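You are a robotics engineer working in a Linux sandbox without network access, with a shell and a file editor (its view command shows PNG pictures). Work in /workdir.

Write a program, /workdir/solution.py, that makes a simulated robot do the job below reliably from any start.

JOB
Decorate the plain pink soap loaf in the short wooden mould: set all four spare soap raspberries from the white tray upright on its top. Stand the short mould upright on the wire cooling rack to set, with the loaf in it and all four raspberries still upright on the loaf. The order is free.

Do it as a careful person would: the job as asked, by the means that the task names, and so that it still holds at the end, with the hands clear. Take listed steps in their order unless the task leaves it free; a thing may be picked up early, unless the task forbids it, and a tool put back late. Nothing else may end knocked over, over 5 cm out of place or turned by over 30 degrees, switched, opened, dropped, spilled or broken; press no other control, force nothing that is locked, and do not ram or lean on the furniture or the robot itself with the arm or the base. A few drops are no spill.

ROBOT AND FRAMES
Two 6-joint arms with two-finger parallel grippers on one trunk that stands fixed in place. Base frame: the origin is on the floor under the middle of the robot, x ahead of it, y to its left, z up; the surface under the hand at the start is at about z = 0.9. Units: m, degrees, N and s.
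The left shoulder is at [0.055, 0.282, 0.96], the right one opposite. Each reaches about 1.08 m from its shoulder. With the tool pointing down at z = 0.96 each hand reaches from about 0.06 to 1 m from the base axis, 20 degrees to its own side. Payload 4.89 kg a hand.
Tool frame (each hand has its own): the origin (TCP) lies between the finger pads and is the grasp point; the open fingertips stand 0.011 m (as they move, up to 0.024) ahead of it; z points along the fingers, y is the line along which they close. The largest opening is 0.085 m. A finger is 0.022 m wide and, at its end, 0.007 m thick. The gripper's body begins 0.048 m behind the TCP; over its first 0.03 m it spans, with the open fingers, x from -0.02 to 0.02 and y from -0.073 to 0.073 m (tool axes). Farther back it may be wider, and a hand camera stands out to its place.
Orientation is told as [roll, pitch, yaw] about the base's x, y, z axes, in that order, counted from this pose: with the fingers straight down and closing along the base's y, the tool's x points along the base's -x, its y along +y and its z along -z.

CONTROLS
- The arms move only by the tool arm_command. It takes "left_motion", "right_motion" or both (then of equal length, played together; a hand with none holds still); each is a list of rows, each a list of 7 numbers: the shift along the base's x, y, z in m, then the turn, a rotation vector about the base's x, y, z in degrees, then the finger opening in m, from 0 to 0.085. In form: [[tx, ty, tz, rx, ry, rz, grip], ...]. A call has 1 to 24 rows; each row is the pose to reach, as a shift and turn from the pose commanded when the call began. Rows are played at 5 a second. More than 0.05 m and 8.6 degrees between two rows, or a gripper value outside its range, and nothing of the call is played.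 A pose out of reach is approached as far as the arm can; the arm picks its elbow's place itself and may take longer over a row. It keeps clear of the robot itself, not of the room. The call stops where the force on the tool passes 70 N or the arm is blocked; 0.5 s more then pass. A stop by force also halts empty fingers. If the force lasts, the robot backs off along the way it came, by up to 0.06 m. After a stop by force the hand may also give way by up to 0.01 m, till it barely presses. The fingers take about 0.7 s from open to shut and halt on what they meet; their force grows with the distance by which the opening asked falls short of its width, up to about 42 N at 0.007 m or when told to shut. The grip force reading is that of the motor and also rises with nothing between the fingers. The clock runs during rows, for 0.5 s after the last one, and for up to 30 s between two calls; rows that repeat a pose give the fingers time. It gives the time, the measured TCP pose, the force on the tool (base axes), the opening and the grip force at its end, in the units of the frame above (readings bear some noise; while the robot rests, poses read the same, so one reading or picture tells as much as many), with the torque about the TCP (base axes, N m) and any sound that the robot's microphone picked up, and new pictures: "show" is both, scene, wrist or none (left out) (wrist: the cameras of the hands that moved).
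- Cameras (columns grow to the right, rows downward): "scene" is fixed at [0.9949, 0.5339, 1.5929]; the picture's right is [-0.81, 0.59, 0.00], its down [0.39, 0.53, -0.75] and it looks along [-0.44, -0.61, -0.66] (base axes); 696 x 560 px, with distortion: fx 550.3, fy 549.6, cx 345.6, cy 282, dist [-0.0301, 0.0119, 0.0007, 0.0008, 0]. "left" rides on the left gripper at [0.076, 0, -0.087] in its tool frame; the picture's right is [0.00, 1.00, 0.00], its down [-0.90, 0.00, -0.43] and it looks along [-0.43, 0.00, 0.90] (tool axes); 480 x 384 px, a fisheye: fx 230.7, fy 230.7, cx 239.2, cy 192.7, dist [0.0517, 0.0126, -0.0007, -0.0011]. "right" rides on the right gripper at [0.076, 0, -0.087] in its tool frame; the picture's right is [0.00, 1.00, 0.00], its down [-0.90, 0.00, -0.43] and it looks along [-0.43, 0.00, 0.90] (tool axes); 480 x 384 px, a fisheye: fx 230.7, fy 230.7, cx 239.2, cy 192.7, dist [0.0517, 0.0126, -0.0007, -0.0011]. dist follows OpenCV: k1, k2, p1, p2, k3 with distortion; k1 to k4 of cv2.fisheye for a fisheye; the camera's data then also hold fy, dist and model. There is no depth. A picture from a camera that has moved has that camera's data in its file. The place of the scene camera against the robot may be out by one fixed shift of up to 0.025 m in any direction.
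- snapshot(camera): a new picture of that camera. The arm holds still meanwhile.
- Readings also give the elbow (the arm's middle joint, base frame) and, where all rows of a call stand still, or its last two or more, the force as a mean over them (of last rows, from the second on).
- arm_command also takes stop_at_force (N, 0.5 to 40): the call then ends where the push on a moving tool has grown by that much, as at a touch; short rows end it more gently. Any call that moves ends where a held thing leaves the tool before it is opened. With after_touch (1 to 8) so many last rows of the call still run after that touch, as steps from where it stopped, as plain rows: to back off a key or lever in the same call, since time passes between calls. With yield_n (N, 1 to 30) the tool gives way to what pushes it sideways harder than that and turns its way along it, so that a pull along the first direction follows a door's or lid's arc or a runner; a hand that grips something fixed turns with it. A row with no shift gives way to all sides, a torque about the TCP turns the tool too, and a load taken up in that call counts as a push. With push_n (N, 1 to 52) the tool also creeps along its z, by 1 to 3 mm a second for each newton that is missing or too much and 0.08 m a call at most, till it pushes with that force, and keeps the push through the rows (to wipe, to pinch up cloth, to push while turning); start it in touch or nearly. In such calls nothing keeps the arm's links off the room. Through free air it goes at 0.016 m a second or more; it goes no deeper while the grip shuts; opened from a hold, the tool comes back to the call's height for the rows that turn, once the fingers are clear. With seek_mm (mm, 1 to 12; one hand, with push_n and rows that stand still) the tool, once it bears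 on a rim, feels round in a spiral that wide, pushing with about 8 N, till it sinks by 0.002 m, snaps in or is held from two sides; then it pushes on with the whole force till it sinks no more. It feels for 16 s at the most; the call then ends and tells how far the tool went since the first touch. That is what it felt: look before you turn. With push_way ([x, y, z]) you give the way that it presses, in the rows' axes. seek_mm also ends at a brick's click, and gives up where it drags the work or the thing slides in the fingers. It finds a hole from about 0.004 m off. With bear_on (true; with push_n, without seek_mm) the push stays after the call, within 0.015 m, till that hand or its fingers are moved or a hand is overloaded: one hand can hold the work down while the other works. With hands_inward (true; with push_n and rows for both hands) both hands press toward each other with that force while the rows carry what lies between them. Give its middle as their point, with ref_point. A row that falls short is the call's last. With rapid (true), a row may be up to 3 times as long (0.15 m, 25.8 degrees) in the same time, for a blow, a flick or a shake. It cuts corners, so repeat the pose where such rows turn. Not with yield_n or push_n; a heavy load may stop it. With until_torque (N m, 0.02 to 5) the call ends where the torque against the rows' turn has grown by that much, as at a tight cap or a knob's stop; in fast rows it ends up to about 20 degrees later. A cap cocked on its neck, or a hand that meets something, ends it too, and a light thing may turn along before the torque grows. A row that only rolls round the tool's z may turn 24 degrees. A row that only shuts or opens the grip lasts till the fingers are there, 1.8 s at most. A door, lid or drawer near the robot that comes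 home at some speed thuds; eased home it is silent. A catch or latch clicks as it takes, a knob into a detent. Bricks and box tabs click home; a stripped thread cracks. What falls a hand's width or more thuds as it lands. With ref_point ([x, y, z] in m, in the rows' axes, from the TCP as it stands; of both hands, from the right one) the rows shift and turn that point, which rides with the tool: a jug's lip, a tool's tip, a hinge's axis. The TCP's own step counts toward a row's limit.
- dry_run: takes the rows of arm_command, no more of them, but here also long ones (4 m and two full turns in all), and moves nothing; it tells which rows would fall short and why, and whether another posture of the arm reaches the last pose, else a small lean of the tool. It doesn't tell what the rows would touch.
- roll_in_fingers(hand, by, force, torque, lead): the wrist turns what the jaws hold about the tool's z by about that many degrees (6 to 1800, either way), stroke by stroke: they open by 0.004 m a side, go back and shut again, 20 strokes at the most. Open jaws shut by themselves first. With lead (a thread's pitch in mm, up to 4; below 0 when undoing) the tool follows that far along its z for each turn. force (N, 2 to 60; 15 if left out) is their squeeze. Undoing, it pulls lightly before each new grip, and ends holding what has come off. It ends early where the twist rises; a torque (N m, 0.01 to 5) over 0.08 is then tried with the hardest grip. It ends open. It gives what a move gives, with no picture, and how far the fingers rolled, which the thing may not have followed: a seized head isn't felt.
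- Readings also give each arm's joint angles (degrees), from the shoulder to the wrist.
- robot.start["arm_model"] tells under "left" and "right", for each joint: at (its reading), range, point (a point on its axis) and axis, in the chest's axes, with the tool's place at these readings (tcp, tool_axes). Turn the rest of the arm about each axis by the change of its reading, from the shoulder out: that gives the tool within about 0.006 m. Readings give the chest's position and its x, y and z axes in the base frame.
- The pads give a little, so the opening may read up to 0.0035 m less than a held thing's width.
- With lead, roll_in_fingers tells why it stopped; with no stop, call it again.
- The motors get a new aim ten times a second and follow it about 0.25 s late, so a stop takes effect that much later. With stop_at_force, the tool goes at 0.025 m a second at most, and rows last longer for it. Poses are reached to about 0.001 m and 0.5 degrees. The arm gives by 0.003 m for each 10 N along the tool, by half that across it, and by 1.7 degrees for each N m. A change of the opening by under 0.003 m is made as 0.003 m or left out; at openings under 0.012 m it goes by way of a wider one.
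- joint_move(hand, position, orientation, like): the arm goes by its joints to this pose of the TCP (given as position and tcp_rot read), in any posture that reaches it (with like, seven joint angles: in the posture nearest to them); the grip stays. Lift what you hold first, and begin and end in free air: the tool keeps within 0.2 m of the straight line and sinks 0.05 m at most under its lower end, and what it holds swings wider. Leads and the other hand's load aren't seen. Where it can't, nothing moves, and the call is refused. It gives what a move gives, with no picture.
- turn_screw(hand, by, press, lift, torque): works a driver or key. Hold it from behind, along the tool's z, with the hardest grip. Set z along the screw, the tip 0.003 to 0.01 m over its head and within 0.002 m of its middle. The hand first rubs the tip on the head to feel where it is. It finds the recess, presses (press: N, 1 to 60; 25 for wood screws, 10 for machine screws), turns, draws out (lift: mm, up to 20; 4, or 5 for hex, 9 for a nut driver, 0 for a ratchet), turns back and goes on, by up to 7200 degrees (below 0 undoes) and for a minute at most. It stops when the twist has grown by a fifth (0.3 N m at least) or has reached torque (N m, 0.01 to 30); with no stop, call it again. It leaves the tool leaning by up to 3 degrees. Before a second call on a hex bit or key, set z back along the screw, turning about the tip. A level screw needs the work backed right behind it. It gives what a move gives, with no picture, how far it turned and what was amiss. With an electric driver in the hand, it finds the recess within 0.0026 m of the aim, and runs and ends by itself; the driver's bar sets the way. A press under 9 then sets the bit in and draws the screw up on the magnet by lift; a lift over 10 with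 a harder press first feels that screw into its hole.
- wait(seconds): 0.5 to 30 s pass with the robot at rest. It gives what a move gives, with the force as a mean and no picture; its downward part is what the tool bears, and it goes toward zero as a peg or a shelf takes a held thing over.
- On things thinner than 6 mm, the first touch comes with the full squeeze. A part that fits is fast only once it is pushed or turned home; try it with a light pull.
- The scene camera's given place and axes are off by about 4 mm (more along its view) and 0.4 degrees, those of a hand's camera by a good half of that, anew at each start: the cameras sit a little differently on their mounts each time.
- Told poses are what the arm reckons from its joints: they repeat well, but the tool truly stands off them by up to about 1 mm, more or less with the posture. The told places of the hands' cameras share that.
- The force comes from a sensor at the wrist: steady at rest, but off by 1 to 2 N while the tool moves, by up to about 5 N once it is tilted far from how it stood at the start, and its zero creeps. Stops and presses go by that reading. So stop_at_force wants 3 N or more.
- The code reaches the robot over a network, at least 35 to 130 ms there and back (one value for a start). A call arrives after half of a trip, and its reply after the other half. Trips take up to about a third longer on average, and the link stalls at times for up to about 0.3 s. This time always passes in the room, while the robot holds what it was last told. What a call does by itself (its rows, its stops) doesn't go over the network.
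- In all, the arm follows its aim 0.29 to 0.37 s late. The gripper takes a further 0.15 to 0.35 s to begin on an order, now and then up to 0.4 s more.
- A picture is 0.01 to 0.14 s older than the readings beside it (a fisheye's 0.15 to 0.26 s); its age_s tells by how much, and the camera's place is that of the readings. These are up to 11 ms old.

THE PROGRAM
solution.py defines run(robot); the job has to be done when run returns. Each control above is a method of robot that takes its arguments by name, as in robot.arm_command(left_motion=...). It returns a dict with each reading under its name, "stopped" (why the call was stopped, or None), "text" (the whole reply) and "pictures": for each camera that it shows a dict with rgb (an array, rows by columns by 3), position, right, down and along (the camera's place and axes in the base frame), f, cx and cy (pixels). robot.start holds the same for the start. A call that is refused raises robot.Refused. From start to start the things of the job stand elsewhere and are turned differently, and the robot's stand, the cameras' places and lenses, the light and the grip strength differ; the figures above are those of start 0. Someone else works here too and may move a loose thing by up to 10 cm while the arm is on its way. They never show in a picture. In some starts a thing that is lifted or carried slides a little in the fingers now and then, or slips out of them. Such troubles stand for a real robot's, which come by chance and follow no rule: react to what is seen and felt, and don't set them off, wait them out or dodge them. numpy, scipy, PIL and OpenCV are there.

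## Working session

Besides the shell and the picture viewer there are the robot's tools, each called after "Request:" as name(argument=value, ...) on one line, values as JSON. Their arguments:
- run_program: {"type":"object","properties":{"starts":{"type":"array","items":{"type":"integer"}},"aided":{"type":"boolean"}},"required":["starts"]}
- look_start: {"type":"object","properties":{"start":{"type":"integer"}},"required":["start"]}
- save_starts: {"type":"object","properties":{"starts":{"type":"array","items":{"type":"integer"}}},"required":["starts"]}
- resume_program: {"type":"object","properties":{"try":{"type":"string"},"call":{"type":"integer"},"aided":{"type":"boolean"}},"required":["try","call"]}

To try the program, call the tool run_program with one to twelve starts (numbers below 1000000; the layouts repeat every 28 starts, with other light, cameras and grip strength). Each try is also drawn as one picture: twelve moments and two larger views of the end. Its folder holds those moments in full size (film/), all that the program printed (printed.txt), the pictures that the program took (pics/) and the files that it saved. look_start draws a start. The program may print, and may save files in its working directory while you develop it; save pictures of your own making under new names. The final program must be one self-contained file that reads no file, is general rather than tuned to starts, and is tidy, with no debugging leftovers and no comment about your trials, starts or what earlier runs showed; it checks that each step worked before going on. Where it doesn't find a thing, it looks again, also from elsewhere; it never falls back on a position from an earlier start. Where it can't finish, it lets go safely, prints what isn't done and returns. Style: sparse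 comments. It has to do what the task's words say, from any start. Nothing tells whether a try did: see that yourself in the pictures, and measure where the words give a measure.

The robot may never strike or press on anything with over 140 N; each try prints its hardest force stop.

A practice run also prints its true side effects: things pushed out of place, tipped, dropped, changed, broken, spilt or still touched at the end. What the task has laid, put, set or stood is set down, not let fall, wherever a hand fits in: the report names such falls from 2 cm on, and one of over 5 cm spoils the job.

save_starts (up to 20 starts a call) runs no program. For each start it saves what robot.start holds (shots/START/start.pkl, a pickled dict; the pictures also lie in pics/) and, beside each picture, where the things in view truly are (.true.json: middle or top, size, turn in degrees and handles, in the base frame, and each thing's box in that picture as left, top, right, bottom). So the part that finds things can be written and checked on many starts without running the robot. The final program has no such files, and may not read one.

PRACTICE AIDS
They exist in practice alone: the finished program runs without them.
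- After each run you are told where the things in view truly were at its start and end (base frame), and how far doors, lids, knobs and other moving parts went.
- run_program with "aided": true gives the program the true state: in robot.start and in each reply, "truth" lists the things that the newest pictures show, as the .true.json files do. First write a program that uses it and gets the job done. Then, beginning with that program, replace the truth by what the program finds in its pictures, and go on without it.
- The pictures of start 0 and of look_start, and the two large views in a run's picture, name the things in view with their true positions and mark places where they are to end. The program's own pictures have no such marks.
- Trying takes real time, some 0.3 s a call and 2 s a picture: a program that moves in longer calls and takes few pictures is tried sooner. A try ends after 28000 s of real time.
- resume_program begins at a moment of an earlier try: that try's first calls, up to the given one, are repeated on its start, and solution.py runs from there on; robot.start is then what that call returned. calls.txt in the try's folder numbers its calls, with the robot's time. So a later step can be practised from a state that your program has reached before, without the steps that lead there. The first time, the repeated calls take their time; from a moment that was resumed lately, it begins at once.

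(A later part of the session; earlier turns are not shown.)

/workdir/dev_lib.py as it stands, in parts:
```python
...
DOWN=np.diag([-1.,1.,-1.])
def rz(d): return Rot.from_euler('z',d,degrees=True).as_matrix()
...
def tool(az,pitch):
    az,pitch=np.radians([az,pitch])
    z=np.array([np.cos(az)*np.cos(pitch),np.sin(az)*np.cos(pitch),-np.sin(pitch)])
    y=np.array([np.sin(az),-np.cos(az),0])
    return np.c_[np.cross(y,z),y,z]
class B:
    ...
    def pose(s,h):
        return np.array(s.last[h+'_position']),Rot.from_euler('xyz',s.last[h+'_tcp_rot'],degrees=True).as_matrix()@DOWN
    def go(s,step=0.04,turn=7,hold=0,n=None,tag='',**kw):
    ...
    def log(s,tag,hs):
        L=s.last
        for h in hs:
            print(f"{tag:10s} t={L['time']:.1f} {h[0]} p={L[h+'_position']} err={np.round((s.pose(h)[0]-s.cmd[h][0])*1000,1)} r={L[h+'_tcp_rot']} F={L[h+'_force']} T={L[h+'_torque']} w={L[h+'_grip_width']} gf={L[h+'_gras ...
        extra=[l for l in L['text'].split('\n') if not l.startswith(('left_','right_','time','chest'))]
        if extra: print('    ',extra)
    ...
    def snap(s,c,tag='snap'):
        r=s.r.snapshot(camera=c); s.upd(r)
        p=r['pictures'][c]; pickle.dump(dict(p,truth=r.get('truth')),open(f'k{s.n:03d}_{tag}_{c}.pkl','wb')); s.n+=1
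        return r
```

Request:
run_program(starts=[7], aided=true)

```text
start 7: the program ran to its end; ended at 34 s after 18 calls; force stops 0; side effects: none; picture: runs/003_start7/film.png
truly, at the start (base frame, m): spare soap raspberry middle [0.648, 0.124, 0.91], turned 131.0 degrees; top of the plain soap loaf top [0.799, 0.13, 0.956], turned 4.0 degrees; spare soap raspberry middle [0.529, 0.046, 0.91], turned -136.0 degrees; spare soap raspberry middle [0.521, 0.112, 0.91], turned 113.0 degrees; spare soap raspberry middle [0.582, 0.042, 0.91], turned 99.0 degrees; short soap mould middle [0.799, 0.13, 0.931], turned 4.0 degrees; drying rack top [0.375, -0.255, 0.918], turned 91.0 degrees; embed tray middle [0.579, 0.09, 0.905], turned -90.0 degrees; cooling rack middle [0.375, -0.255, 0.909], turned 91.0 degrees; plain soap loaf middle [0.799, 0.13, 0.933], turned 4.0 degrees; soap raspberry middle [0.718, -0.337, 0.984], turned -51.0 degrees; lifting ribbon middle [0.69, -0.276, 0.924], its own corners [[0.717, -0.32, 0.979], [0.75, -0.293, 0.979], [0.626, -0.221, 0.9], [0.608, -0.259, 0.9]], 74% lying open; soap raspberry middle [0.759, -0.299, 0.984], turned -51.0 degrees; soap raspberry middle [0.749, -0.347, 0.985], turned -51.0 degrees; soap raspberry middle [0.769, -0.326, 0.983], turned -51.0 degrees
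truly, at the end (base frame, m): spare soap raspberry middle [0.648, 0.124, 0.91], turned 131.0 degrees; top of the plain soap loaf top [0.799, 0.13, 0.956], turned 4.0 degrees; spare soap raspberry middle [0.529, 0.046, 0.91], turned -136.0 degrees; spare soap raspberry middle [0.521, 0.112, 0.91], turned 113.0 degrees; spare soap raspberry middle [0.582, 0.042, 0.91], turned 99.0 degrees; short soap mould middle [0.799, 0.13, 0.931], turned 4.0 degrees; drying rack top [0.375, -0.255, 0.918], turned 91.0 degrees; plain soap loaf middle [0.799, 0.13, 0.933], turned 4.0 degrees; alcohol spray trigger middle [0.989, 0.299, 1.08], turned to -0.0 degrees (shut 0.0, open 20.0); alcohol spray middle [0.999, 0.27, 1.012], turned -70.0 degrees; embed tray middle [0.579, 0.09, 0.905], turned -90.0 degrees; soap raspberry middle [0.718, -0.337, 0.984], turned -51.0 degrees; lifting ribbon middle [0.69, -0.276, 0.924], its own corners [[0.717, -0.32, 0.979], [0.75, -0.293, 0.979], [0.626, -0.221, 0.9], [0.608, -0.259, 0.9]], 74% lying open; soap raspberry middle [0.759, -0.299, 0.984], turned -51.0 degrees; cooling rack middle [0.375, -0.255, 0.909], turned 91.0 degrees; soap raspberry middle [0.749, -0.347, 0.985], turned -51.0 degrees
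truly, parts that move: alcohol spray trigger turns from 0 (shut) to 20 (open) degrees: -0 at the start, -0 to -0 on the way, -0 at the end
one
     ["left joints allow a turn about the tool's z of: [190.0, -160.0]"]
open0.066  t=15.4 l p=[0.7986, 0.1305, 0.9789] err=[-0.4  0.5 -0.2] r=[-0.2, -0.2, 4.3] F=[-0.2, 0.2, 0.1] T=[-0.04, -0.03, -0.01] w=0.0665 gf=0.0 stop=None
     ["left joints allow a turn about the tool's z of: [190.0, -160.0]"]
open0.07   t=17.1 l p=[0.7986, 0.1305, 0.9789] err=[-0.4  0.5 -0.2] r=[-0.2, -0.2, 4.3] F=[0.1, 0.0, 0.3] T=[-0.01, 0.0, -0.01] w=0.0703 gf=0.0 stop=None
     ["left joints allow a turn about the tool's z of: [190.0, -160.0]"]
open0.075  t=19.1 l p=[0.7986, 0.1305, 0.9789] err=[-0.4  0.5 -0.2] r=[-0.2, -0.2, 4.3] F=[-0.3, 0.1, 0.1] T=[-0.03, -0.05, -0.02] w=0.0751 gf=0.0 stop=None
     ["left joints allow a turn about the tool's z of: [190.0, -160.0]"]
open0.085  t=21.0 l p=[0.7986, 0.1305, 0.979] err=[-0.4  0.5 -0.1] r=[-0.2, -0.2, 4.3] F=[0.0, 0.0, 0.1] T=[-0.02, 0.0, 0.0] w=0.0852 gf=0.0 stop=None
     ["left joints allow a turn about the tool's z of: [190.0, -160.0]"]
lift       t=23.0 l p=[0.7986, 0.1305, 0.9829] err=[-0.4  0.5 -0.2] r=[-0.2, -0.2, 4.3] F=[-0.2, 0.4, 0.2] T=[-0.08, -0.03, -0.02] w=0.0852 gf=0.1 stop=None
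     ["left joints allow a turn about the tool's z of: [190.0, -160.0]"]
lift       t=25.1 l p=[0.7987, 0.1305, 0.9892] err=[-0.3  0.5  0.1] r=[-0.2, -0.2, 4.3] F=[0.1, 0.1, 0.0] T=[-0.02, 0.0, -0.02] w=0.0852 gf=0.1 stop=None
     ["left joints allow a turn about the tool's z of: [190.0, -160.0]"]
lift       t=27.3 l p=[0.7987, 0.1302, 0.9975] err=[-0.3  0.2  0.4] r=[-0.2, -0.2, 4.3] F=[0.0, 0.0, -0.3] T=[0.01, 0.01, -0.01] w=0.0852 gf=0.0 stop=None
     ["left joints allow a turn about the tool's z of: [190.0, -160.0]"]
{'name': 'short soap mould', 'centre': [0.799, 0.13, 0.931], 'size': [0.2, 0.1, 0.062], 'yaw': 4.0, 'tilt': 0, 'foot_top_z': [0.9, 0.962]}
down       t=30.6 l p=[0.7987, 0.1302, 0.9795] err=[-0.3  0.2  0.4] r=[-0.2, -0.2, 4.3] F=[-0.3, 0.4, 0.1] T=[-0.04, -0.05, -0.02] w=0.0852 gf=0.1 stop=None
     ["left joints allow a turn about the tool's z of: [190.0, -160.0]"]
close      t=32.8 l p=[0.7987, 0.1302, 0.9795] err=[-0.3  0.2  0.4] r=[-0.2, -0.2, 4.3] F=[-0.1, 0.2, 0.3] T=[-0.01, -0.02, -0.02] w=0.0504 gf=0.1 stop=None
     ["left joints allow a turn about the tool's z of: [190.0, -160.0]"]
up         t=34.3 l p=[0.7986, 0.1301, 1.1309] err=[-0.4  0.1 -0.1] r=[-0.2, -0.3, 4.3] F=[-0.2, -0.1, 0.0] T=[0.04, -0.02, 0.0] w=0.0504 gf=0.0 stop=None
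     ["left joints allow a turn about the tool's z of: [190.0, -160.0]"]
```

```bash
cd /workdir; ls -R runs/003_start7 | head -60; grep -v "joints allow" runs/003_start7/printed.txt | head -14; cat runs/003_start7/calls.txt | head -30; ls
```

```text
runs/003_start7:
calls.txt
film
film.png
k000_over_scene.pkl
k001_over_left.pkl
k002_over2_scene.pkl
k003_over2_left.pkl
k004_snap_left.pkl
k005_snap_scene.pkl
k006_lift_scene.pkl
k007_lift_left.pkl
pics
printed.txt
solution.py

runs/003_start7/film:
00_0s.png
01_3s.png
02_3s.png
03_7s.png
04_13s.png
05_19s.png
06_19s.png
07_21s.png
08_27s.png
09_33s.png
10_33s.png
11_34s.png

runs/003_start7/pics:
000_left.json
000_left.png
000_right.json
000_right.png
000_scene.json
000_scene.png
001_left.json
001_left.png
001_scene.json
001_scene.png
003_left.json
003_left.png
003_scene.json
003_scene.png
013_left.json
013_left.png
014_scene.json
014_scene.png
017_left.json
017_left.png
017_scene.json
017_scene.png
<class 'list'> [{'name': 'spare soap raspberry', 'centre': [0.648, 0.124, 0.91], 'size': [0.019, 0.019, 0.017], 'yaw': 131.0, 'tilt': 0, 'foot_top_z': [0.902, 0.919]}, {'name': 'top of the plain soap loaf', 'top': [0.799, 0.13, 0.956], 'size': [0.16, 0.07], 'yaw': 4.0}, {'name': 'spare soap raspberry', 'centre': [
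over       t=3.1 l p=[0.7989, 0.1301, 1.1314] err=[-0.1  0.1  0.4] r=[0.1, 0.3, 3.8] F=[0.1, 0.1, 0.0] T=[-0.02, 0.04, -0.02] w=0.0852 gf=0.0 stop=None
r          t=4.6 r p=[0.5498, -0.15, 1.2] err=[-0.2  0.   0. ] r=[0.0, 0.1, 0.0] F=[0.3, -0.5, 0.3] T=[0.08, 0.03, 0.01] w=0.0852 gf=0.1 stop=None
over2      t=7.3 l p=[0.7989, 0.1298, 1.0114] err=[-0.1 -0.2  0.4] r=[0.1, 0.3, 3.8] F=[-0.2, 0.3, 0.5] T=[-0.03, -0.02, 0.0] w=0.0504 gf=0.1 stop=None
touch      t=9.8 l p=[0.7992, 0.1297, 0.9771] err=[0. 0. 0.] r=[0.1, 0.2, 3.8] F=[-0.4, 0.1, 1.1] T=[-0.01, -0.02, -0.02] w=0.0504 gf=0.3 stop=stopped in row 10 (left hand): the force on the tool changed by as much as was asked; the commanded pose now lies on the row's line, as far along as the tool got
touch z 0.9771
up         t=11.3 l p=[0.7986, 0.1305, 0.979] err=[-0.4  0.5 -0.1] r=[-0.2, -0.2, 4.3] F=[0.0, -0.2, 0.0] T=[0.02, -0.01, -0.02] w=0.0504 gf=0.1 stop=None
open0.06   t=13.3 l p=[0.7986, 0.1305, 0.979] err=[-0.4  0.5 -0.1] r=[-0.2, -0.2, 4.3] F=[-0.1, -0.1, 0.3] T=[0.0, -0.02, -0.01] w=0.0605 gf=0.1 stop=None
open0.066  t=15.4 l p=[0.7986, 0.1305, 0.9789] err=[-0.4  0.5 -0.2] r=[-0.2, -0.2, 4.3] F=[-0.2, 0.2, 0.1] T=[-0.04, -0.03, -0.01] w=0.0665 gf=0.0 stop=None
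open0.07   t=17.1 l p=[0.7986, 0.1305, 0.9789] err=[-0.4  0.5 -0.2] r=[-0.2, -0.2, 4.3] F=[0.1, 0.0, 0.3] T=[-0.01, 0.0, -0.01] w=0.0703 gf=0.0 stop=None
open0.075  t=19.1 l p=[0.7986, 0.1305, 0.9789] err=[-0.4  0.5 -0.2] r=[-0.2, -0.2, 4.3] F=[-0.3, 0.1, 0.1] T=[-0.03, -0.05, -0.02] w=0.0751 gf=0.0 stop=None
open0.085  t=21.0 l p=[0.7986, 0.1305, 0.979] err=[-0.4  0.5 -0.1] r=[-0.2, -0.2, 4.3] F=[0.0, 0.0, 0.1] T=[-0.02, 0.0, 0.0] w=0.0852 gf=0.0 stop=None
lift       t=23.0 l p=[0.7986, 0.1305, 0.9829] err=[-0.4  0.5 -0.2] r=[-0.2, -0.2, 4.3] F=[-0.2, 0.4, 0.2] T=[-0.08, -0.03, -0.02] w=0.0852 gf=0.1 stop=None
lift       t=25.1 l p=[0.7987, 0.1305, 0.9892] err=[-0.3  0.5  0.1] r=[-0.2, -0.2, 4.3] F=[0.1, 0.1, 0.0] T=[-0.02, 0.0, -0.02] w=0.0852 gf=0.1 stop=None
1 3.1 s arm_command
2 4.6 s arm_command
3 7.3 s arm_command
4 9.8 s arm_command
5 11.3 s arm_command
6 13.3 s arm_command
7 15.4 s arm_command
8 17.1 s arm_command
9 19.1 s arm_command
10 21.0 s arm_command
11 21.0 s snapshot
12 21.1 s snapshot
13 23.0 s arm_command
14 25.1 s arm_command
15 27.3 s arm_command
16 30.6 s arm_command
17 32.8 s arm_command
18 34.3 s arm_command
dev_common.py
dev_kin.py
dev_lib.py
exp.py
pics
runs
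shots
solution.py
start0
```

View /workdir/runs/003_start7/film.png

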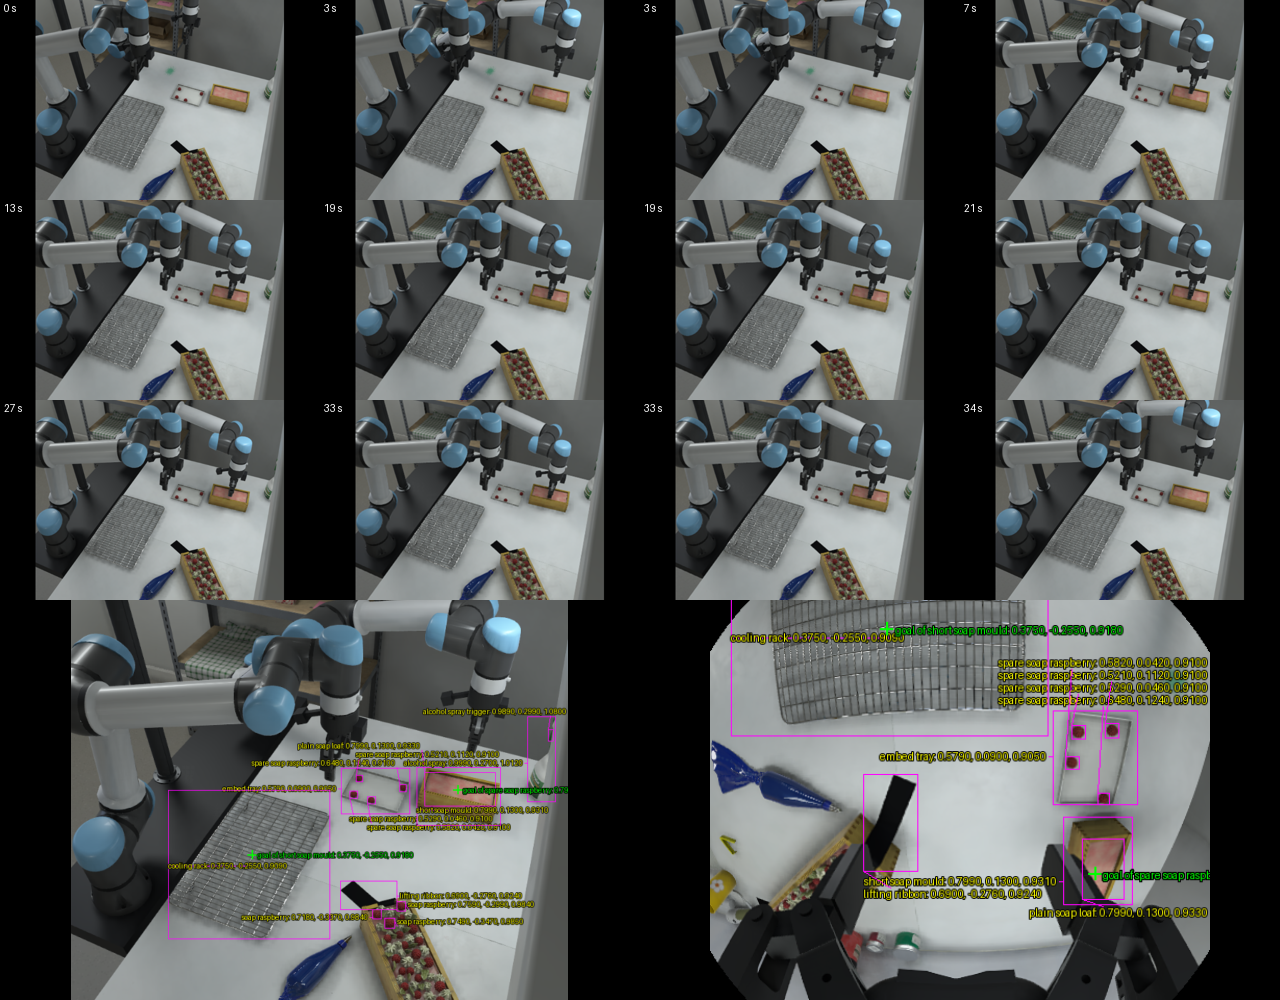

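```bash
cd /workdir; cat > mont.py <<'E'
import sys,cv2,numpy as np
out,scale,cols=sys.argv[1],float(sys.argv[2]),int(sys.argv[3])
ims=[cv2.imread(f) for f in sys.argv[4:]]
H=max(i.shape[0] for i in ims);W=max(i.shape[1] for i in ims)
T=[]
for f,i in zip(sys.argv[4:],ims):
    k=min(H/i.shape[0],W/i.shape[1])*scale
    i=cv2.resize(i,None,fx=k,fy=k,interpolation=cv2.INTER_CUBIC if k>1 else cv2.INTER_AREA)
    t=np.zeros((int(H*scale)+1,int(W*scale)+1,3),np.uint8); t[:i.shape[0],:i.shape[1]]=i
    cv2.putText(t,f.split('/')[-1][:-4],(4,14),0,0.5,(0,255,0),1); T.append(t)
while len(T)%cols: T.append(T[0]*0)
cv2.imwrite(out,np.vstack([np.hstack(T[i:i+cols]) for i in range(0,len(T),cols)]),[1,90])
E
cd runs/003_start7/pics; python3 /workdir/mont.py /workdir/pics/m.jpg 1.5 2 001_left.png 003_left.png 013_left.png 017_left.png
```

```text
(no output)
```

View /workdir/pics/m.jpg

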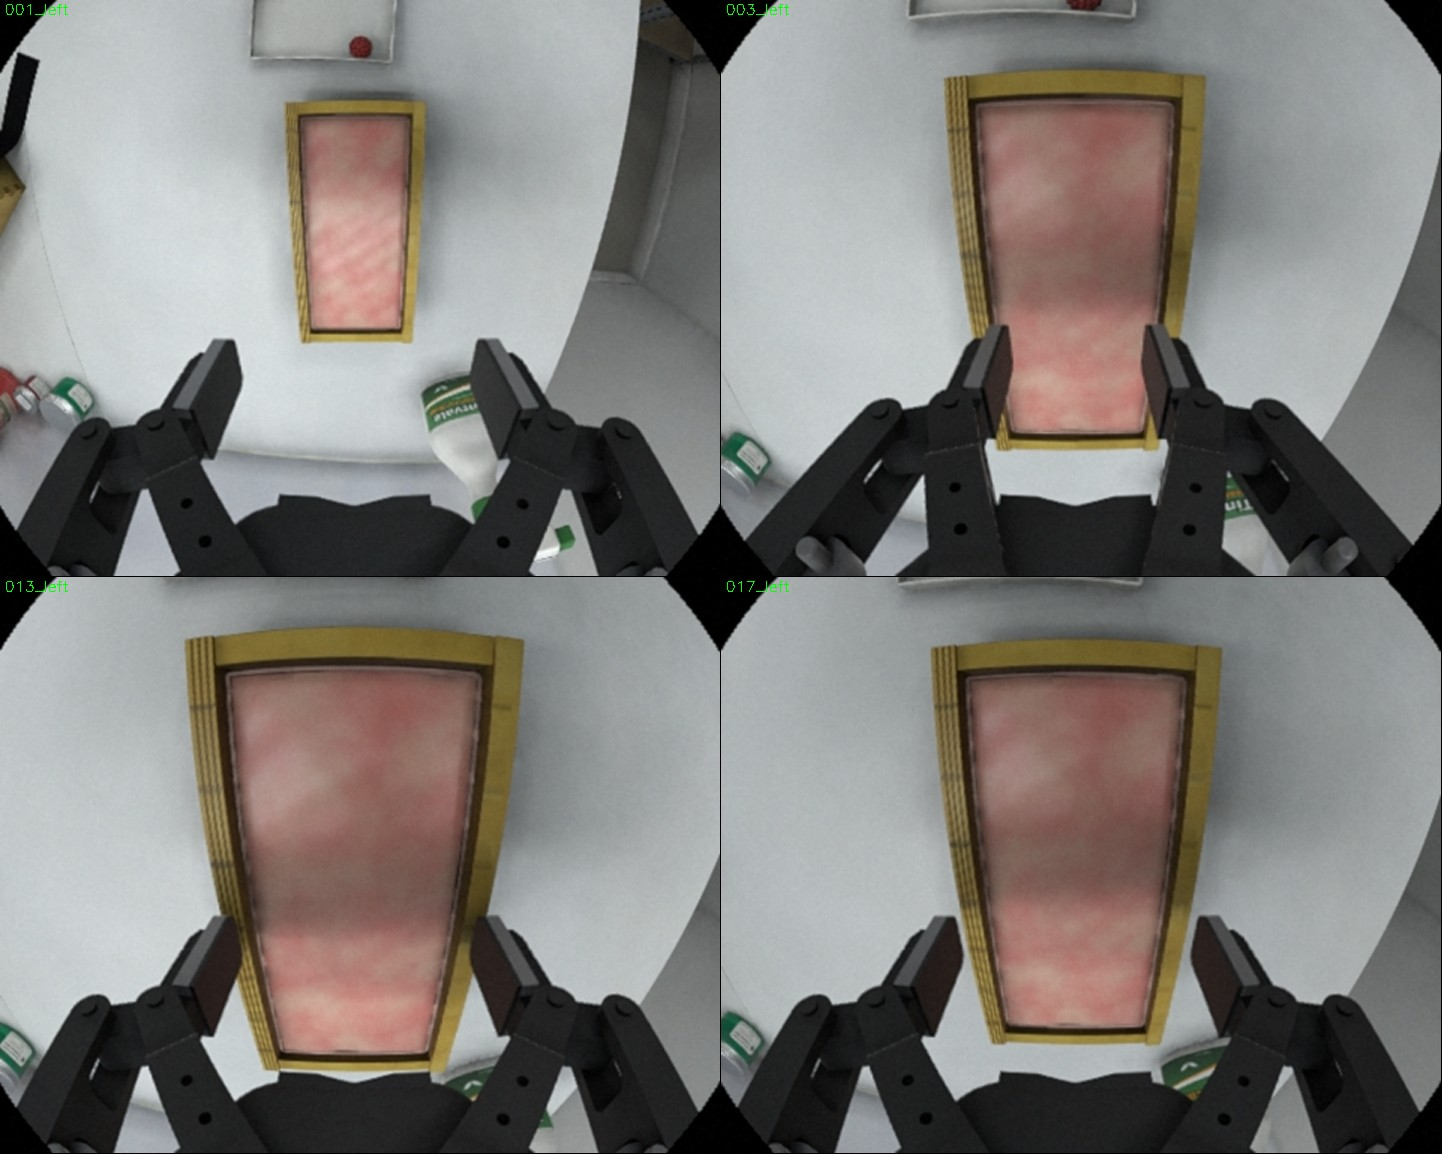

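```bash
cd /workdir; sed -i "s/if not l.startswith(('left_','right_','time','chest'))/if not l.startswith(('left','right','time','chest'))/" dev_lib.py; cat > exp.py <<'E'
def run(robot):
    b=B(robot)
    m=b.truth['short soap mould']; c=np.array(m['centre']); yaw=m['yaw']
    R=rz(yaw)@DOWN
    b.go(left=(c+[0,0,0.12],R,0.062),tag='over')
    b.go(left=(c+[0,0,0.055],R,0.062),tag='over')
    b.go(left=(c+[0,0,0.02],R,0.062),step=0.004,stop_at_force=4,tag='touch')
    z=b.pose('left')[0][2]; print('touch z',z)
    b.go(left=([c[0],c[1],z-0.0005],R,0.068),hold=3,tag='up')
    for w in (0.072,0.076,0.085):
        b.go(left=(None,None,w),hold=4,tag=f'open{w}')
    b.snap('left')
    b.go(left=([c[0],c[1],z+0.004],R,None),hold=3,step=0.002,tag='lift')
    b.go(left=([c[0],c[1],z+0.010],R,None),hold=3,step=0.002,tag='lift')
    b.go(left=([c[0],c[1],z+0.015],R,None),hold=3,step=0.002,tag='lift',show='both')
    print(b.truth['short soap mould'])
    b.go(left=([c[0],c[1],z+0.004],R,None),hold=3,step=0.002,tag='down')
    b.go(left=(None,None,0.06),hold=4,tag='close')
    b.go(left=(c+[0,0,0.2],R,None),tag='up',show='wrist')
    m=b.truth['short soap mould']; c=np.array(m['centre']); yaw=m['yaw']
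    n=rz(yaw)@[0,1,0]; P=45
    RL,RR=tool(yaw-90,P),tool(yaw+90,P)
    def at(d,z,w=0.085):
        return dict(left=(np.r_[(c+n*(0.05+d))[:2],z],RL,w),right=(np.r_[(c-n*(0.05+d))[:2],z],RR,w))
    b.go(**at(0.06,1.12),tag='high')
    b.go(**at(0.035,0.945),tag='low',show='both',hold=2)
    for d in (0.02,0.016,0.013,0.010,0.007,0.004):
        b.go(**at(d,0.945),tag=f'in{d}',hold=3)
    for z in (0.95,0.955,0.97):
        b.go(**at(0.004,z),tag=f'z{z}',hold=3,step=0.003)
    b.snap('scene'); b.snap('left'); b.snap('right'); print(b.truth['short soap mould'])
    for d in (0.006,0.008,0.009,0.010,0.011,0.012,0.013):
        b.go(**at(d,0.955),tag=f'out{d}',hold=3,step=0.003)
    b.go(**at(0.035,0.95),tag='rel')
    b.go(**at(0.06,1.1),tag='rel')
E
cat dev_lib.py exp.py > solution.py
```

```text
(no output)
```

Request:
run_program(starts=[7], aided=true)

```text
start 7: the program ran to its end; ended at 59 s after 37 calls; force stops 0; side effects: none; picture: runs/004_start7/film.png
truly, at the start (base frame, m): spare soap raspberry middle [0.648, 0.124, 0.91], turned 131.0 degrees; top of the plain soap loaf top [0.799, 0.13, 0.956], turned 4.0 degrees; spare soap raspberry middle [0.529, 0.046, 0.91], turned -136.0 degrees; spare soap raspberry middle [0.521, 0.112, 0.91], turned 113.0 degrees; spare soap raspberry middle [0.582, 0.042, 0.91], turned 99.0 degrees; short soap mould middle [0.799, 0.13, 0.931], turned 4.0 degrees; drying rack top [0.375, -0.255, 0.918], turned 91.0 degrees; embed tray middle [0.579, 0.09, 0.905], turned -90.0 degrees; cooling rack middle [0.375, -0.255, 0.909], turned 91.0 degrees; plain soap loaf middle [0.799, 0.13, 0.933], turned 4.0 degrees; soap raspberry middle [0.718, -0.337, 0.984], turned -51.0 degrees; lifting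 ribbon middle [0.69, -0.276, 0.924], its own corners [[0.717, -0.32, 0.979], [0.75, -0.293, 0.979], [0.626, -0.221, 0.9], [0.608, -0.259, 0.9]], 74% lying open; soap raspberry middle [0.759, -0.299, 0.984], turned -51.0 degrees; soap raspberry middle [0.749, -0.347, 0.985], turned -51.0 degrees; soap raspberry middle [0.769, -0.326, 0.983], turned -51.0 degrees
truly, at the end (base frame, m): spare soap raspberry middle [0.648, 0.124, 0.91], turned 131.0 degrees; top of the plain soap loaf top [0.799, 0.13, 0.956], turned 4.0 degrees; spare soap raspberry middle [0.529, 0.046, 0.91], turned -136.0 degrees; spare soap raspberry middle [0.521, 0.112, 0.91], turned 113.0 degrees; spare soap raspberry middle [0.582, 0.042, 0.91], turned 99.0 degrees; short soap mould middle [0.799, 0.13, 0.931], turned 4.0 degrees; drying rack top [0.375, -0.255, 0.918], turned 91.0 degrees; plain soap loaf middle [0.799, 0.13, 0.933], turned 4.0 degrees; alcohol spray trigger middle [0.989, 0.299, 1.08], turned to -0.0 degrees (shut 0.0, open 20.0); alcohol spray middle [0.999, 0.27, 1.012], turned -70.0 degrees; embed tray middle [0.579, 0.09, 0.905], turned -90.0 degrees; soap raspberry middle [0.759, -0.299, 0.984], turned -51.0 degrees; lifting ribbon middle [0.69, -0.276, 0.924], its own corners [[0.717, -0.32, 0.979], [0.75, -0.293, 0.979], [0.626, -0.221, 0.9], [0.608, -0.259, 0.9]], 74% lying open; soap raspberry middle [0.769, -0.326, 0.983], turned -51.0 degrees; soap raspberry middle [0.797, -0.341, 0.986], turned -51.0 degrees; soap raspberry middle [0.718, -0.337, 0.984], turned -51.0 degrees
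truly, parts that move: alcohol spray trigger turns from 0 (shut) to 20 (open) degrees: -0 at the start, -0 to -0 on the way, -0 at the end
0.008   t=48.8 l p=[0.796, 0.1948, 0.9541] err=[ 1.   6.9 -0.9] r=[0.3, 44.8, 94.5] F=[-1.2, 15.9, -5.8] T=[-0.01, -0.17, -0.1] w=0.0857 gf=0.0 stop=None
out0.008   t=48.8 r p=[0.8051, 0.0658, 0.9523] err=[ 2.1 -6.3 -2.7] r=[-0.2, 44.8, -86.0] F=[1.6, -16.2, -5.9] T=[0.08, 0.19, 0.4] w=0.0857 gf=0.1 stop=None
out0.009   t=50.3 l p=[0.7958, 0.1952, 0.9535] err=[ 0.9  6.3 -1.5] r=[0.3, 44.9, 94.4] F=[-1.7, 13.9, -5.5] T=[-0.01, -0.17, -0.1] w=0.0857 gf=0.1 stop=None
out0.009   t=50.3 r p=[0.8047, 0.0656, 0.9526] err=[ 1.6 -5.5 -2.4] r=[-0.2, 44.8, -86.0] F=[1.8, -13.8, -5.3] T=[0.0, 0.16, 0.31] w=0.0857 gf=0.5 stop=None
out0.01    t=51.7 l p=[0.7958, 0.1955, 0.953] err=[ 1.   5.6 -2. ] r=[0.4, 44.9, 94.5] F=[-1.4, 11.0, -5.5] T=[0.08, -0.15, -0.03] w=0.0857 gf=0.1 stop=None
out0.01    t=51.7 r p=[0.805, 0.0658, 0.9521] err=[ 1.8 -4.3 -2.9] r=[-0.1, 44.8, -86.1] F=[1.7, -11.9, -5.8] T=[0.08, 0.16, 0.27] w=0.0852 gf=0.3 stop=None
out0.011   t=53.2 l p=[0.7958, 0.1951, 0.9533] err=[ 1.1  4.2 -1.7] r=[0.2, 44.9, 94.3] F=[-1.4, 9.1, -5.6] T=[0.09, -0.21, -0.1] w=0.0852 gf=0.2 stop=None
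out0.011   t=53.2 r p=[0.8046, 0.0654, 0.9531] err=[ 1.3 -3.7 -1.9] r=[0.0, 44.9, -85.9] F=[2.0, -10.1, -4.7] T=[0.04, 0.14, 0.27] w=0.0852 gf=0.3 stop=None
out0.012   t=54.6 l p=[0.7952, 0.1949, 0.9543] err=[ 0.5  3.1 -0.7] r=[0.1, 45.0, 94.1] F=[-1.8, 7.2, -4.8] T=[0.02, -0.22, -0.14] w=0.0852 gf=0.5 stop=None
out0.012   t=54.6 r p=[0.8043, 0.0651, 0.9533] err=[ 1.  -3.1 -1.7] r=[0.1, 44.9, -85.8] F=[1.5, -7.2, -4.5] T=[0.02, 0.06, 0.25] w=0.0852 gf=0.2 stop=None
out0.013   t=56.1 l p=[0.7952, 0.1947, 0.9546] err=[ 0.6  1.9 -0.4] r=[0.1, 45.1, 94.2] F=[-1.3, 5.0, -3.5] T=[-0.03, -0.2, -0.11] w=0.0852 gf=0.1 stop=None
out0.013   t=56.1 r p=[0.8039, 0.065, 0.9541] err=[ 0.5 -2.2 -0.9] r=[0.1, 45.0, -85.8] F=[1.5, -4.5, -3.5] T=[0.08, 0.12, 0.26] w=0.0852 gf=0.5 stop=None
rel        t=57.0 l p=[0.7935, 0.2152, 0.9499] err=[ 0.4  0.4 -0.1] r=[0.2, 45.3, 94.5] F=[-0.7, -0.7, -1.0] T=[-0.01, -0.14, 0.06] w=0.0852 gf=0.0 stop=None
rel        t=57.0 r p=[0.805, 0.0454, 0.9504] err=[0.1 0.2 0.4] r=[0.2, 45.3, -86.0] F=[1.0, 0.7, -1.0] T=[0.08, 0.17, 0.07] w=0.0852 gf=0.0 stop=None
rel        t=58.5 l p=[0.7915, 0.2402, 1.0998] err=[ 0.2  0.5 -0.2] r=[0.3, 45.2, 94.6] F=[-1.1, -0.8, -1.1] T=[-0.02, -0.16, 0.07] w=0.0852 gf=0.0 stop=None
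rel        t=58.5 r p=[0.8068, 0.0201, 1.0998] err=[ 0.1 -0.2 -0.2] r=[0.1, 45.2, -86.0] F=[0.6, 0.8, -1.1] T=[0.07, 0.11, 0.03] w=0.0852 gf=0.0 stop=None
```

```bash
cd /workdir; d=$(ls -d runs/* | tail -1); echo $d; cut -c1-200 $d/printed.txt
```

```text
runs/004_start7
over       t=2.5 l p=[0.7983, 0.1302, 1.0517] err=[-0.7  0.2  0.7] r=[0.1, -0.1, 3.7] F=[-0.3, -0.4, 0.7] T=[0.07, -0.02, -0.01] w=0.0624 gf=0.0 stop=None
over       t=3.5 l p=[0.7985, 0.1298, 0.9864] err=[-0.5 -0.2  0.4] r=[0.0, -0.2, 3.7] F=[-0.6, 0.1, 0.5] T=[-0.01, -0.09, -0.01] w=0.0624 gf=0.0 stop=None
touch      t=5.1 l p=[0.7986, 0.1297, 0.975] err=[0. 0. 0.] r=[0.1, -0.1, 3.7] F=[-0.4, 0.0, 1.2] T=[0.02, 0.03, 0.0] w=0.0624 gf=0.0 stop=stopped in row 5 (left hand): the force on the tool changed b
     ["stopped in row 5 (left hand): the force on the tool changed by as much as was asked; the commanded pose now lies on the row's line, as far along as the tool got"]
touch z 0.975
up         t=6.6 l p=[0.7994, 0.13, 0.9747] err=[0.4 0.  0.2] r=[0.0, -0.1, 4.3] F=[-0.4, -1.9, -0.3] T=[-0.03, 0.0, 0.01] w=0.0679 gf=0.1 stop=None
open0.072  t=8.4 l p=[0.7996, 0.13, 0.9739] err=[ 0.6  0.  -0.6] r=[-0.2, 0.4, 4.3] F=[-0.1, -0.3, -1.8] T=[0.02, 0.0, -0.01] w=0.0713 gf=0.0 stop=None
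open0.076  t=10.3 l p=[0.7995, 0.1298, 0.9733] err=[ 0.5 -0.2 -1.2] r=[-0.2, 0.4, 4.2] F=[-0.7, -0.1, -2.5] T=[-0.01, -0.04, -0.01] w=0.0763 gf=0.1 stop=None
open0.085  t=12.3 l p=[0.7992, 0.1298, 0.9741] err=[ 0.2 -0.2 -0.4] r=[-0.1, -0.1, 4.2] F=[-0.2, 0.0, 0.1] T=[0.0, -0.02, 0.0] w=0.0852 gf=0.1 stop=None
lift       t=14.3 l p=[0.7994, 0.1299, 0.9783] err=[ 0.4 -0.1 -0.7] r=[-0.1, -0.1, 4.2] F=[-0.1, 0.3, -0.3] T=[-0.05, -0.02, -0.01] w=0.0852 gf=0.0 stop=None
lift       t=16.3 l p=[0.7995, 0.13, 0.9848] err=[ 0.5  0.  -0.2] r=[-0.1, -0.1, 4.2] F=[-0.3, 0.3, -0.1] T=[-0.02, -0.03, -0.01] w=0.0852 gf=0.0 stop=None
lift       t=18.2 l p=[0.7992, 0.1302, 0.99] err=[0.2 0.2 0. ] r=[-0.1, -0.1, 4.2] F=[-0.2, -0.2, -0.2] T=[0.04, -0.04, -0.02] w=0.0852 gf=0.1 stop=None
{'name': 'short soap mould', 'centre': [0.799, 0.13, 0.931], 'size': [0.2, 0.1, 0.062], 'yaw': 4.0, 'tilt': 0, 'foot_top_z': [0.9, 0.962]}
down       t=20.7 l p=[0.7996, 0.1302, 0.9789] err=[ 0.6  0.2 -0.1] r=[-0.1, -0.1, 4.2] F=[0.2, 0.1, 0.7] T=[0.0, 0.01, -0.01] w=0.0852 gf=0.0 stop=None
close      t=22.8 l p=[0.7996, 0.1302, 0.9789] err=[ 0.6  0.2 -0.1] r=[-0.1, -0.1, 4.2] F=[0.0, -0.1, 0.3] T=[0.03, -0.02, -0.01] w=0.0605 gf=0.1 stop=None
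up         t=24.2 l p=[0.7991, 0.1306, 1.1312] err=[0.1 0.6 0.2] r=[-0.1, -0.2, 4.2] F=[0.0, 0.0, 0.4] T=[0.01, 0.0, -0.02] w=0.0605 gf=0.0 stop=None
high       t=27.9 l p=[0.7917, 0.2399, 1.1209] err=[0.4 0.2 0.9] r=[0.3, 45.3, 94.6] F=[-0.9, -0.9, -0.9] T=[0.01, -0.14, 0.06] w=0.0852 gf=0.0 stop=None
high       t=27.9 r p=[0.8063, 0.0205, 1.1198] err=[-0.4  0.2 -0.2] r=[-0.4, 45.0, -85.9] F=[1.0, 0.4, -1.1] T=[0.11, 0.16, 0.07] w=0.0852 gf=0.1 stop=None
low        t=30.0 l p=[0.7938, 0.2147, 0.9445] err=[ 0.7 -0.1 -0.5] r=[0.3, 45.3, 94.5] F=[-0.9, -0.3, -1.3] T=[-0.08, -0.14, 0.05] w=0.0852 gf=0.1 stop=None
low        t=30.0 r p=[0.8053, 0.0451, 0.9448] err=[ 0.4 -0.1 -0.2] r=[-0.2, 45.1, -85.8] F=[1.6, 0.8, -1.0] T=[0.04, 0.21, 0.15] w=0.0852 gf=0.0 stop=None
in0.02     t=31.6 l p=[0.7941, 0.2002, 0.9447] err=[-0.   0.4 -0.3] r=[0.3, 45.2, 94.5] F=[-0.7, -0.7, -1.4] T=[-0.07, -0.13, 0.04] w=0.0852 gf=0.0 stop=None
in0.02     t=31.6 r p=[0.8041, 0.0603, 0.9448] err=[ 0.2  0.1 -0.2] r=[-0.2, 45.1, -85.8] F=[1.1, 0.6, -1.2] T=[0.09, 0.16, 0.1] w=0.0852 gf=0.0 stop=None
in0.016    t=33.1 l p=[0.7947, 0.1959, 0.9446] err=[ 0.3  0.1 -0.4] r=[0.3, 45.2, 94.5] F=[-1.3, -0.3, -1.7] T=[-0.12, -0.19, 0.09] w=0.0852 gf=0.1 stop=None
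in0.016    t=33.1 r p=[0.8037, 0.0647, 0.9452] err=[0.1 0.5 0.2] r=[-0.2, 45.1, -85.8] F=[0.9, -0.2, -1.0] T=[0.15, 0.16, 0.08] w=0.0852 gf=0.0 stop=None
in0.013    t=34.5 l p=[0.7949, 0.1947, 0.9451] err=[0.3 1.9 0.1] r=[0.2, 45.2, 94.4] F=[-1.1, 3.7, -1.6] T=[-0.11, -0.15, -0.03] w=0.0852 gf=0.0 stop=None
in0.013    t=34.5 r p=[0.8039, 0.0653, 0.9452] err=[ 0.5 -1.9  0.2] r=[-0.2, 45.0, -85.9] F=[0.8, -4.7, -1.3] T=[0.21, 0.18, 0.12] w=0.0852 gf=0.1 stop=None
in0.01     t=36.0 l p=[0.7953, 0.1946, 0.9452] err=[0.5 4.7 0.2] r=[0.3, 45.1, 94.5] F=[-1.0, 10.4, -2.3] T=[-0.08, -0.18, -0.04] w=0.0857 gf=0.2 stop=None
in0.01     t=36.0 r p=[0.8044, 0.0654, 0.9452] err=[ 1.2 -4.7  0.2] r=[-0.2, 44.9, -85.9] F=[1.8, -12.1, -1.8] T=[0.2, 0.18, 0.16] w=0.0857 gf=0.3 stop=None
in0.007    t=37.4 l p=[0.7958, 0.1947, 0.9452] err=[0.8 7.8 0.2] r=[0.2, 44.9, 94.5] F=[-2.1, 18.5, -2.6] T=[-0.07, -0.18, -0.05] w=0.0857 gf=0.1 stop=None
in0.007    t=37.4 r p=[0.8052, 0.0655, 0.9451] err=[ 2.2 -7.6  0.1] r=[-0.2, 44.8, -85.8] F=[1.3, -19.6, -2.1] T=[0.16, 0.22, 0.31] w=0.0857 gf=0.5 stop=None
in0.004    t=38.9 l p=[0.7962, 0.1947, 0.9452] err=[ 1.  10.8  0.2] r=[0.2, 44.8, 94.6] F=[-1.9, 26.5, -3.1] T=[-0.06, -0.15, -0.09] w=0.0857 gf=0.3 stop=None
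in0.004    t=38.9 r p=[0.8058, 0.0658, 0.9453] err=[  3.  -10.3   0.3] r=[-0.2, 44.7, -85.8] F=[2.4, -26.1, -3.0] T=[0.14, 0.26, 0.44] w=0.0857 gf=0.2 stop=None
z0.95      t=40.5 l p=[0.7965, 0.1947, 0.9484] err=[ 1.3 10.8 -1.6] r=[0.3, 44.7, 94.5] F=[-1.5, 24.9, -5.8] T=[-0.04, -0.21, -0.12] w=0.0857 gf=0.6 stop=None
z0.95      t=40.5 r p=[0.8055, 0.0661, 0.9475] err=[  2.7 -10.   -2.5] r=[-0.2, 44.7, -86.0] F=[1.9, -25.4, -5.8] T=[0.08, 0.21, 0.48] w=0.0857 gf=0.8 stop=None
z0.955     t=42.2 l p=[0.7963, 0.195, 0.9537] err=[ 1.1 11.1 -1.3] r=[0.3, 44.7, 94.5] F=[-1.1, 25.2, -5.8] T=[-0.05, -0.17, -0.09] w=0.0857 gf=0.3 stop=None
z0.955     t=42.2 r p=[0.8056, 0.066, 0.9527] err=[  2.8 -10.1  -2.3] r=[-0.2, 44.7, -85.9] F=[1.5, -25.3, -6.1] T=[0.05, 0.21, 0.48] w=0.0857 gf=0.4 stop=None
z0.97      t=44.7 l p=[0.7965, 0.1946, 0.9685] err=[ 1.3 10.7 -1.5] r=[0.3, 44.7, 94.6] F=[-1.3, 25.9, -5.9] T=[-0.03, -0.18, -0.09] w=0.0857 gf=0.2 stop=None
z0.97      t=44.7 r p=[0.8059, 0.0656, 0.968] err=[  3.1 -10.5  -2. ] r=[-0.2, 44.7, -85.9] F=[1.3, -26.3, -6.1] T=[0.09, 0.16, 0.45] w=0.0857 gf=1.0 stop=None
{'name': 'short soap mould', 'centre': [0.801, 0.131, 0.954], 'size': [0.2, 0.1, 0.062], 'yaw': 4.0, 'tilt': 0, 'foot_top_z': [0.923, 0.986]}
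out0.006   t=47.4 l p=[0.7964, 0.1945, 0.9536] err=[ 1.3  8.6 -1.4] r=[0.3, 44.8, 94.4] F=[-2.0, 21.3, -5.4] T=[0.03, -0.15, -0.16] w=0.0857 gf=0.3 stop=None
out0.006   t=47.4 r p=[0.8053, 0.0656, 0.9527] err=[ 2.4 -8.5 -2.3] r=[-0.3, 44.7, -86.1] F=[2.4, -21.4, -6.2] T=[0.09, 0.21, 0.42] w=0.0857 gf=0.4 stop=None
out0.008   t=48.8 l p=[0.796, 0.1948, 0.9541] err=[ 1.   6.9 -0.9] r=[0.3, 44.8, 94.5] F=[-1.2, 15.9, -5.8] T=[-0.01, -0.17, -0.1] w=0.0857 gf=0.0 stop=None
out0.008   t=48.8 r p=[0.8051, 0.0658, 0.9523] err=[ 2.1 -6.3 -2.7] r=[-0.2, 44.8, -86.0] F=[1.6, -16.2, -5.9] T=[0.08, 0.19, 0.4] w=0.0857 gf=0.1 stop=None
out0.009   t=50.3 l p=[0.7958, 0.1952, 0.9535] err=[ 0.9  6.3 -1.5] r=[0.3, 44.9, 94.4] F=[-1.7, 13.9, -5.5] T=[-0.01, -0.17, -0.1] w=0.0857 gf=0.1 stop=None
out0.009   t=50.3 r p=[0.8047, 0.0656, 0.9526] err=[ 1.6 -5.5 -2.4] r=[-0.2, 44.8, -86.0] F=[1.8, -13.8, -5.3] T=[0.0, 0.16, 0.31] w=0.0857 gf=0.5 stop=None
out0.01    t=51.7 l p=[0.7958, 0.1955, 0.953] err=[ 1.   5.6 -2. ] r=[0.4, 44.9, 94.5] F=[-1.4, 11.0, -5.5] T=[0.08, -0.15, -0.03] w=0.0857 gf=0.1 stop=None
out0.01    t=51.7 r p=[0.805, 0.0658, 0.9521] err=[ 1.8 -4.3 -2.9] r=[-0.1, 44.8, -86.1] F=[1.7, -11.9, -5.8] T=[0.08, 0.16, 0.27] w=0.0852 gf=0.3 stop=None
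out0.011   t=53.2 l p=[0.7958, 0.1951, 0.9533] err=[ 1.1  4.2 -1.7] r=[0.2, 44.9, 94.3] F=[-1.4, 9.1, -5.6] T=[0.09, -0.21, -0.1] w=0.0852 gf=0.2 stop=None
out0.011   t=53.2 r p=[0.8046, 0.0654, 0.9531] err=[ 1.3 -3.7 -1.9] r=[0.0, 44.9, -85.9] F=[2.0, -10.1, -4.7] T=[0.04, 0.14, 0.27] w=0.0852 gf=0.3 stop=None
out0.012   t=54.6 l p=[0.7952, 0.1949, 0.9543] err=[ 0.5  3.1 -0.7] r=[0.1, 45.0, 94.1] F=[-1.8, 7.2, -4.8] T=[0.02, -0.22, -0.14] w=0.0852 gf=0.5 stop=None
out0.012   t=54.6 r p=[0.8043, 0.0651, 0.9533] err=[ 1.  -3.1 -1.7] r=[0.1, 44.9, -85.8] F=[1.5, -7.2, -4.5] T=[0.02, 0.06, 0.25] w=0.0852 gf=0.2 stop=None
out0.013   t=56.1 l p=[0.7952, 0.1947, 0.9546] err=[ 0.6  1.9 -0.4] r=[0.1, 45.1, 94.2] F=[-1.3, 5.0, -3.5] T=[-0.03, -0.2, -0.11] w=0.0852 gf=0.1 stop=None
out0.013   t=56.1 r p=[0.8039, 0.065, 0.9541] err=[ 0.5 -2.2 -0.9] r=[0.1, 45.0, -85.8] F=[1.5, -4.5, -3.5] T=[0.08, 0.12, 0.26] w=0.0852 gf=0.5 stop=None
rel        t=57.0 l p=[0.7935, 0.2152, 0.9499] err=[ 0.4  0.4 -0.1] r=[0.2, 45.3, 94.5] F=[-0.7, -0.7, -1.0] T=[-0.01, -0.14, 0.06] w=0.0852 gf=0.0 stop=None
rel        t=57.0 r p=[0.805, 0.0454, 0.9504] err=[0.1 0.2 0.4] r=[0.2, 45.3, -86.0] F=[1.0, 0.7, -1.0] T=[0.08, 0.17, 0.07] w=0.0852 gf=0.0 stop=None
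rel        t=58.5 l p=[0.7915, 0.2402, 1.0998] err=[ 0.2  0.5 -0.2] r=[0.3, 45.2, 94.6] F=[-1.1, -0.8, -1.1] T=[-0.02, -0.16, 0.07] w=0.0852 gf=0.0 stop=None
rel        t=58.5 r p=[0.8068, 0.0201, 1.0998] err=[ 0.1 -0.2 -0.2] r=[0.1, 45.2, -86.0] F=[0.6, 0.8, -1.1] T=[0.07, 0.11, 0.03] w=0.0852 gf=0.0 stop=None
```

```bash
cd /workdir/runs/004_start7/pics; ls *.png; python3 /workdir/mont.py /workdir/pics/m.jpg 1 3 $(ls *.png | tail -6)
```

```text
000_left.png
000_right.png
000_scene.png
010_left.png
014_left.png
014_scene.png
017_left.png
020_left.png
020_right.png
020_scene.png
032_scene.png
033_left.png
034_right.png
```

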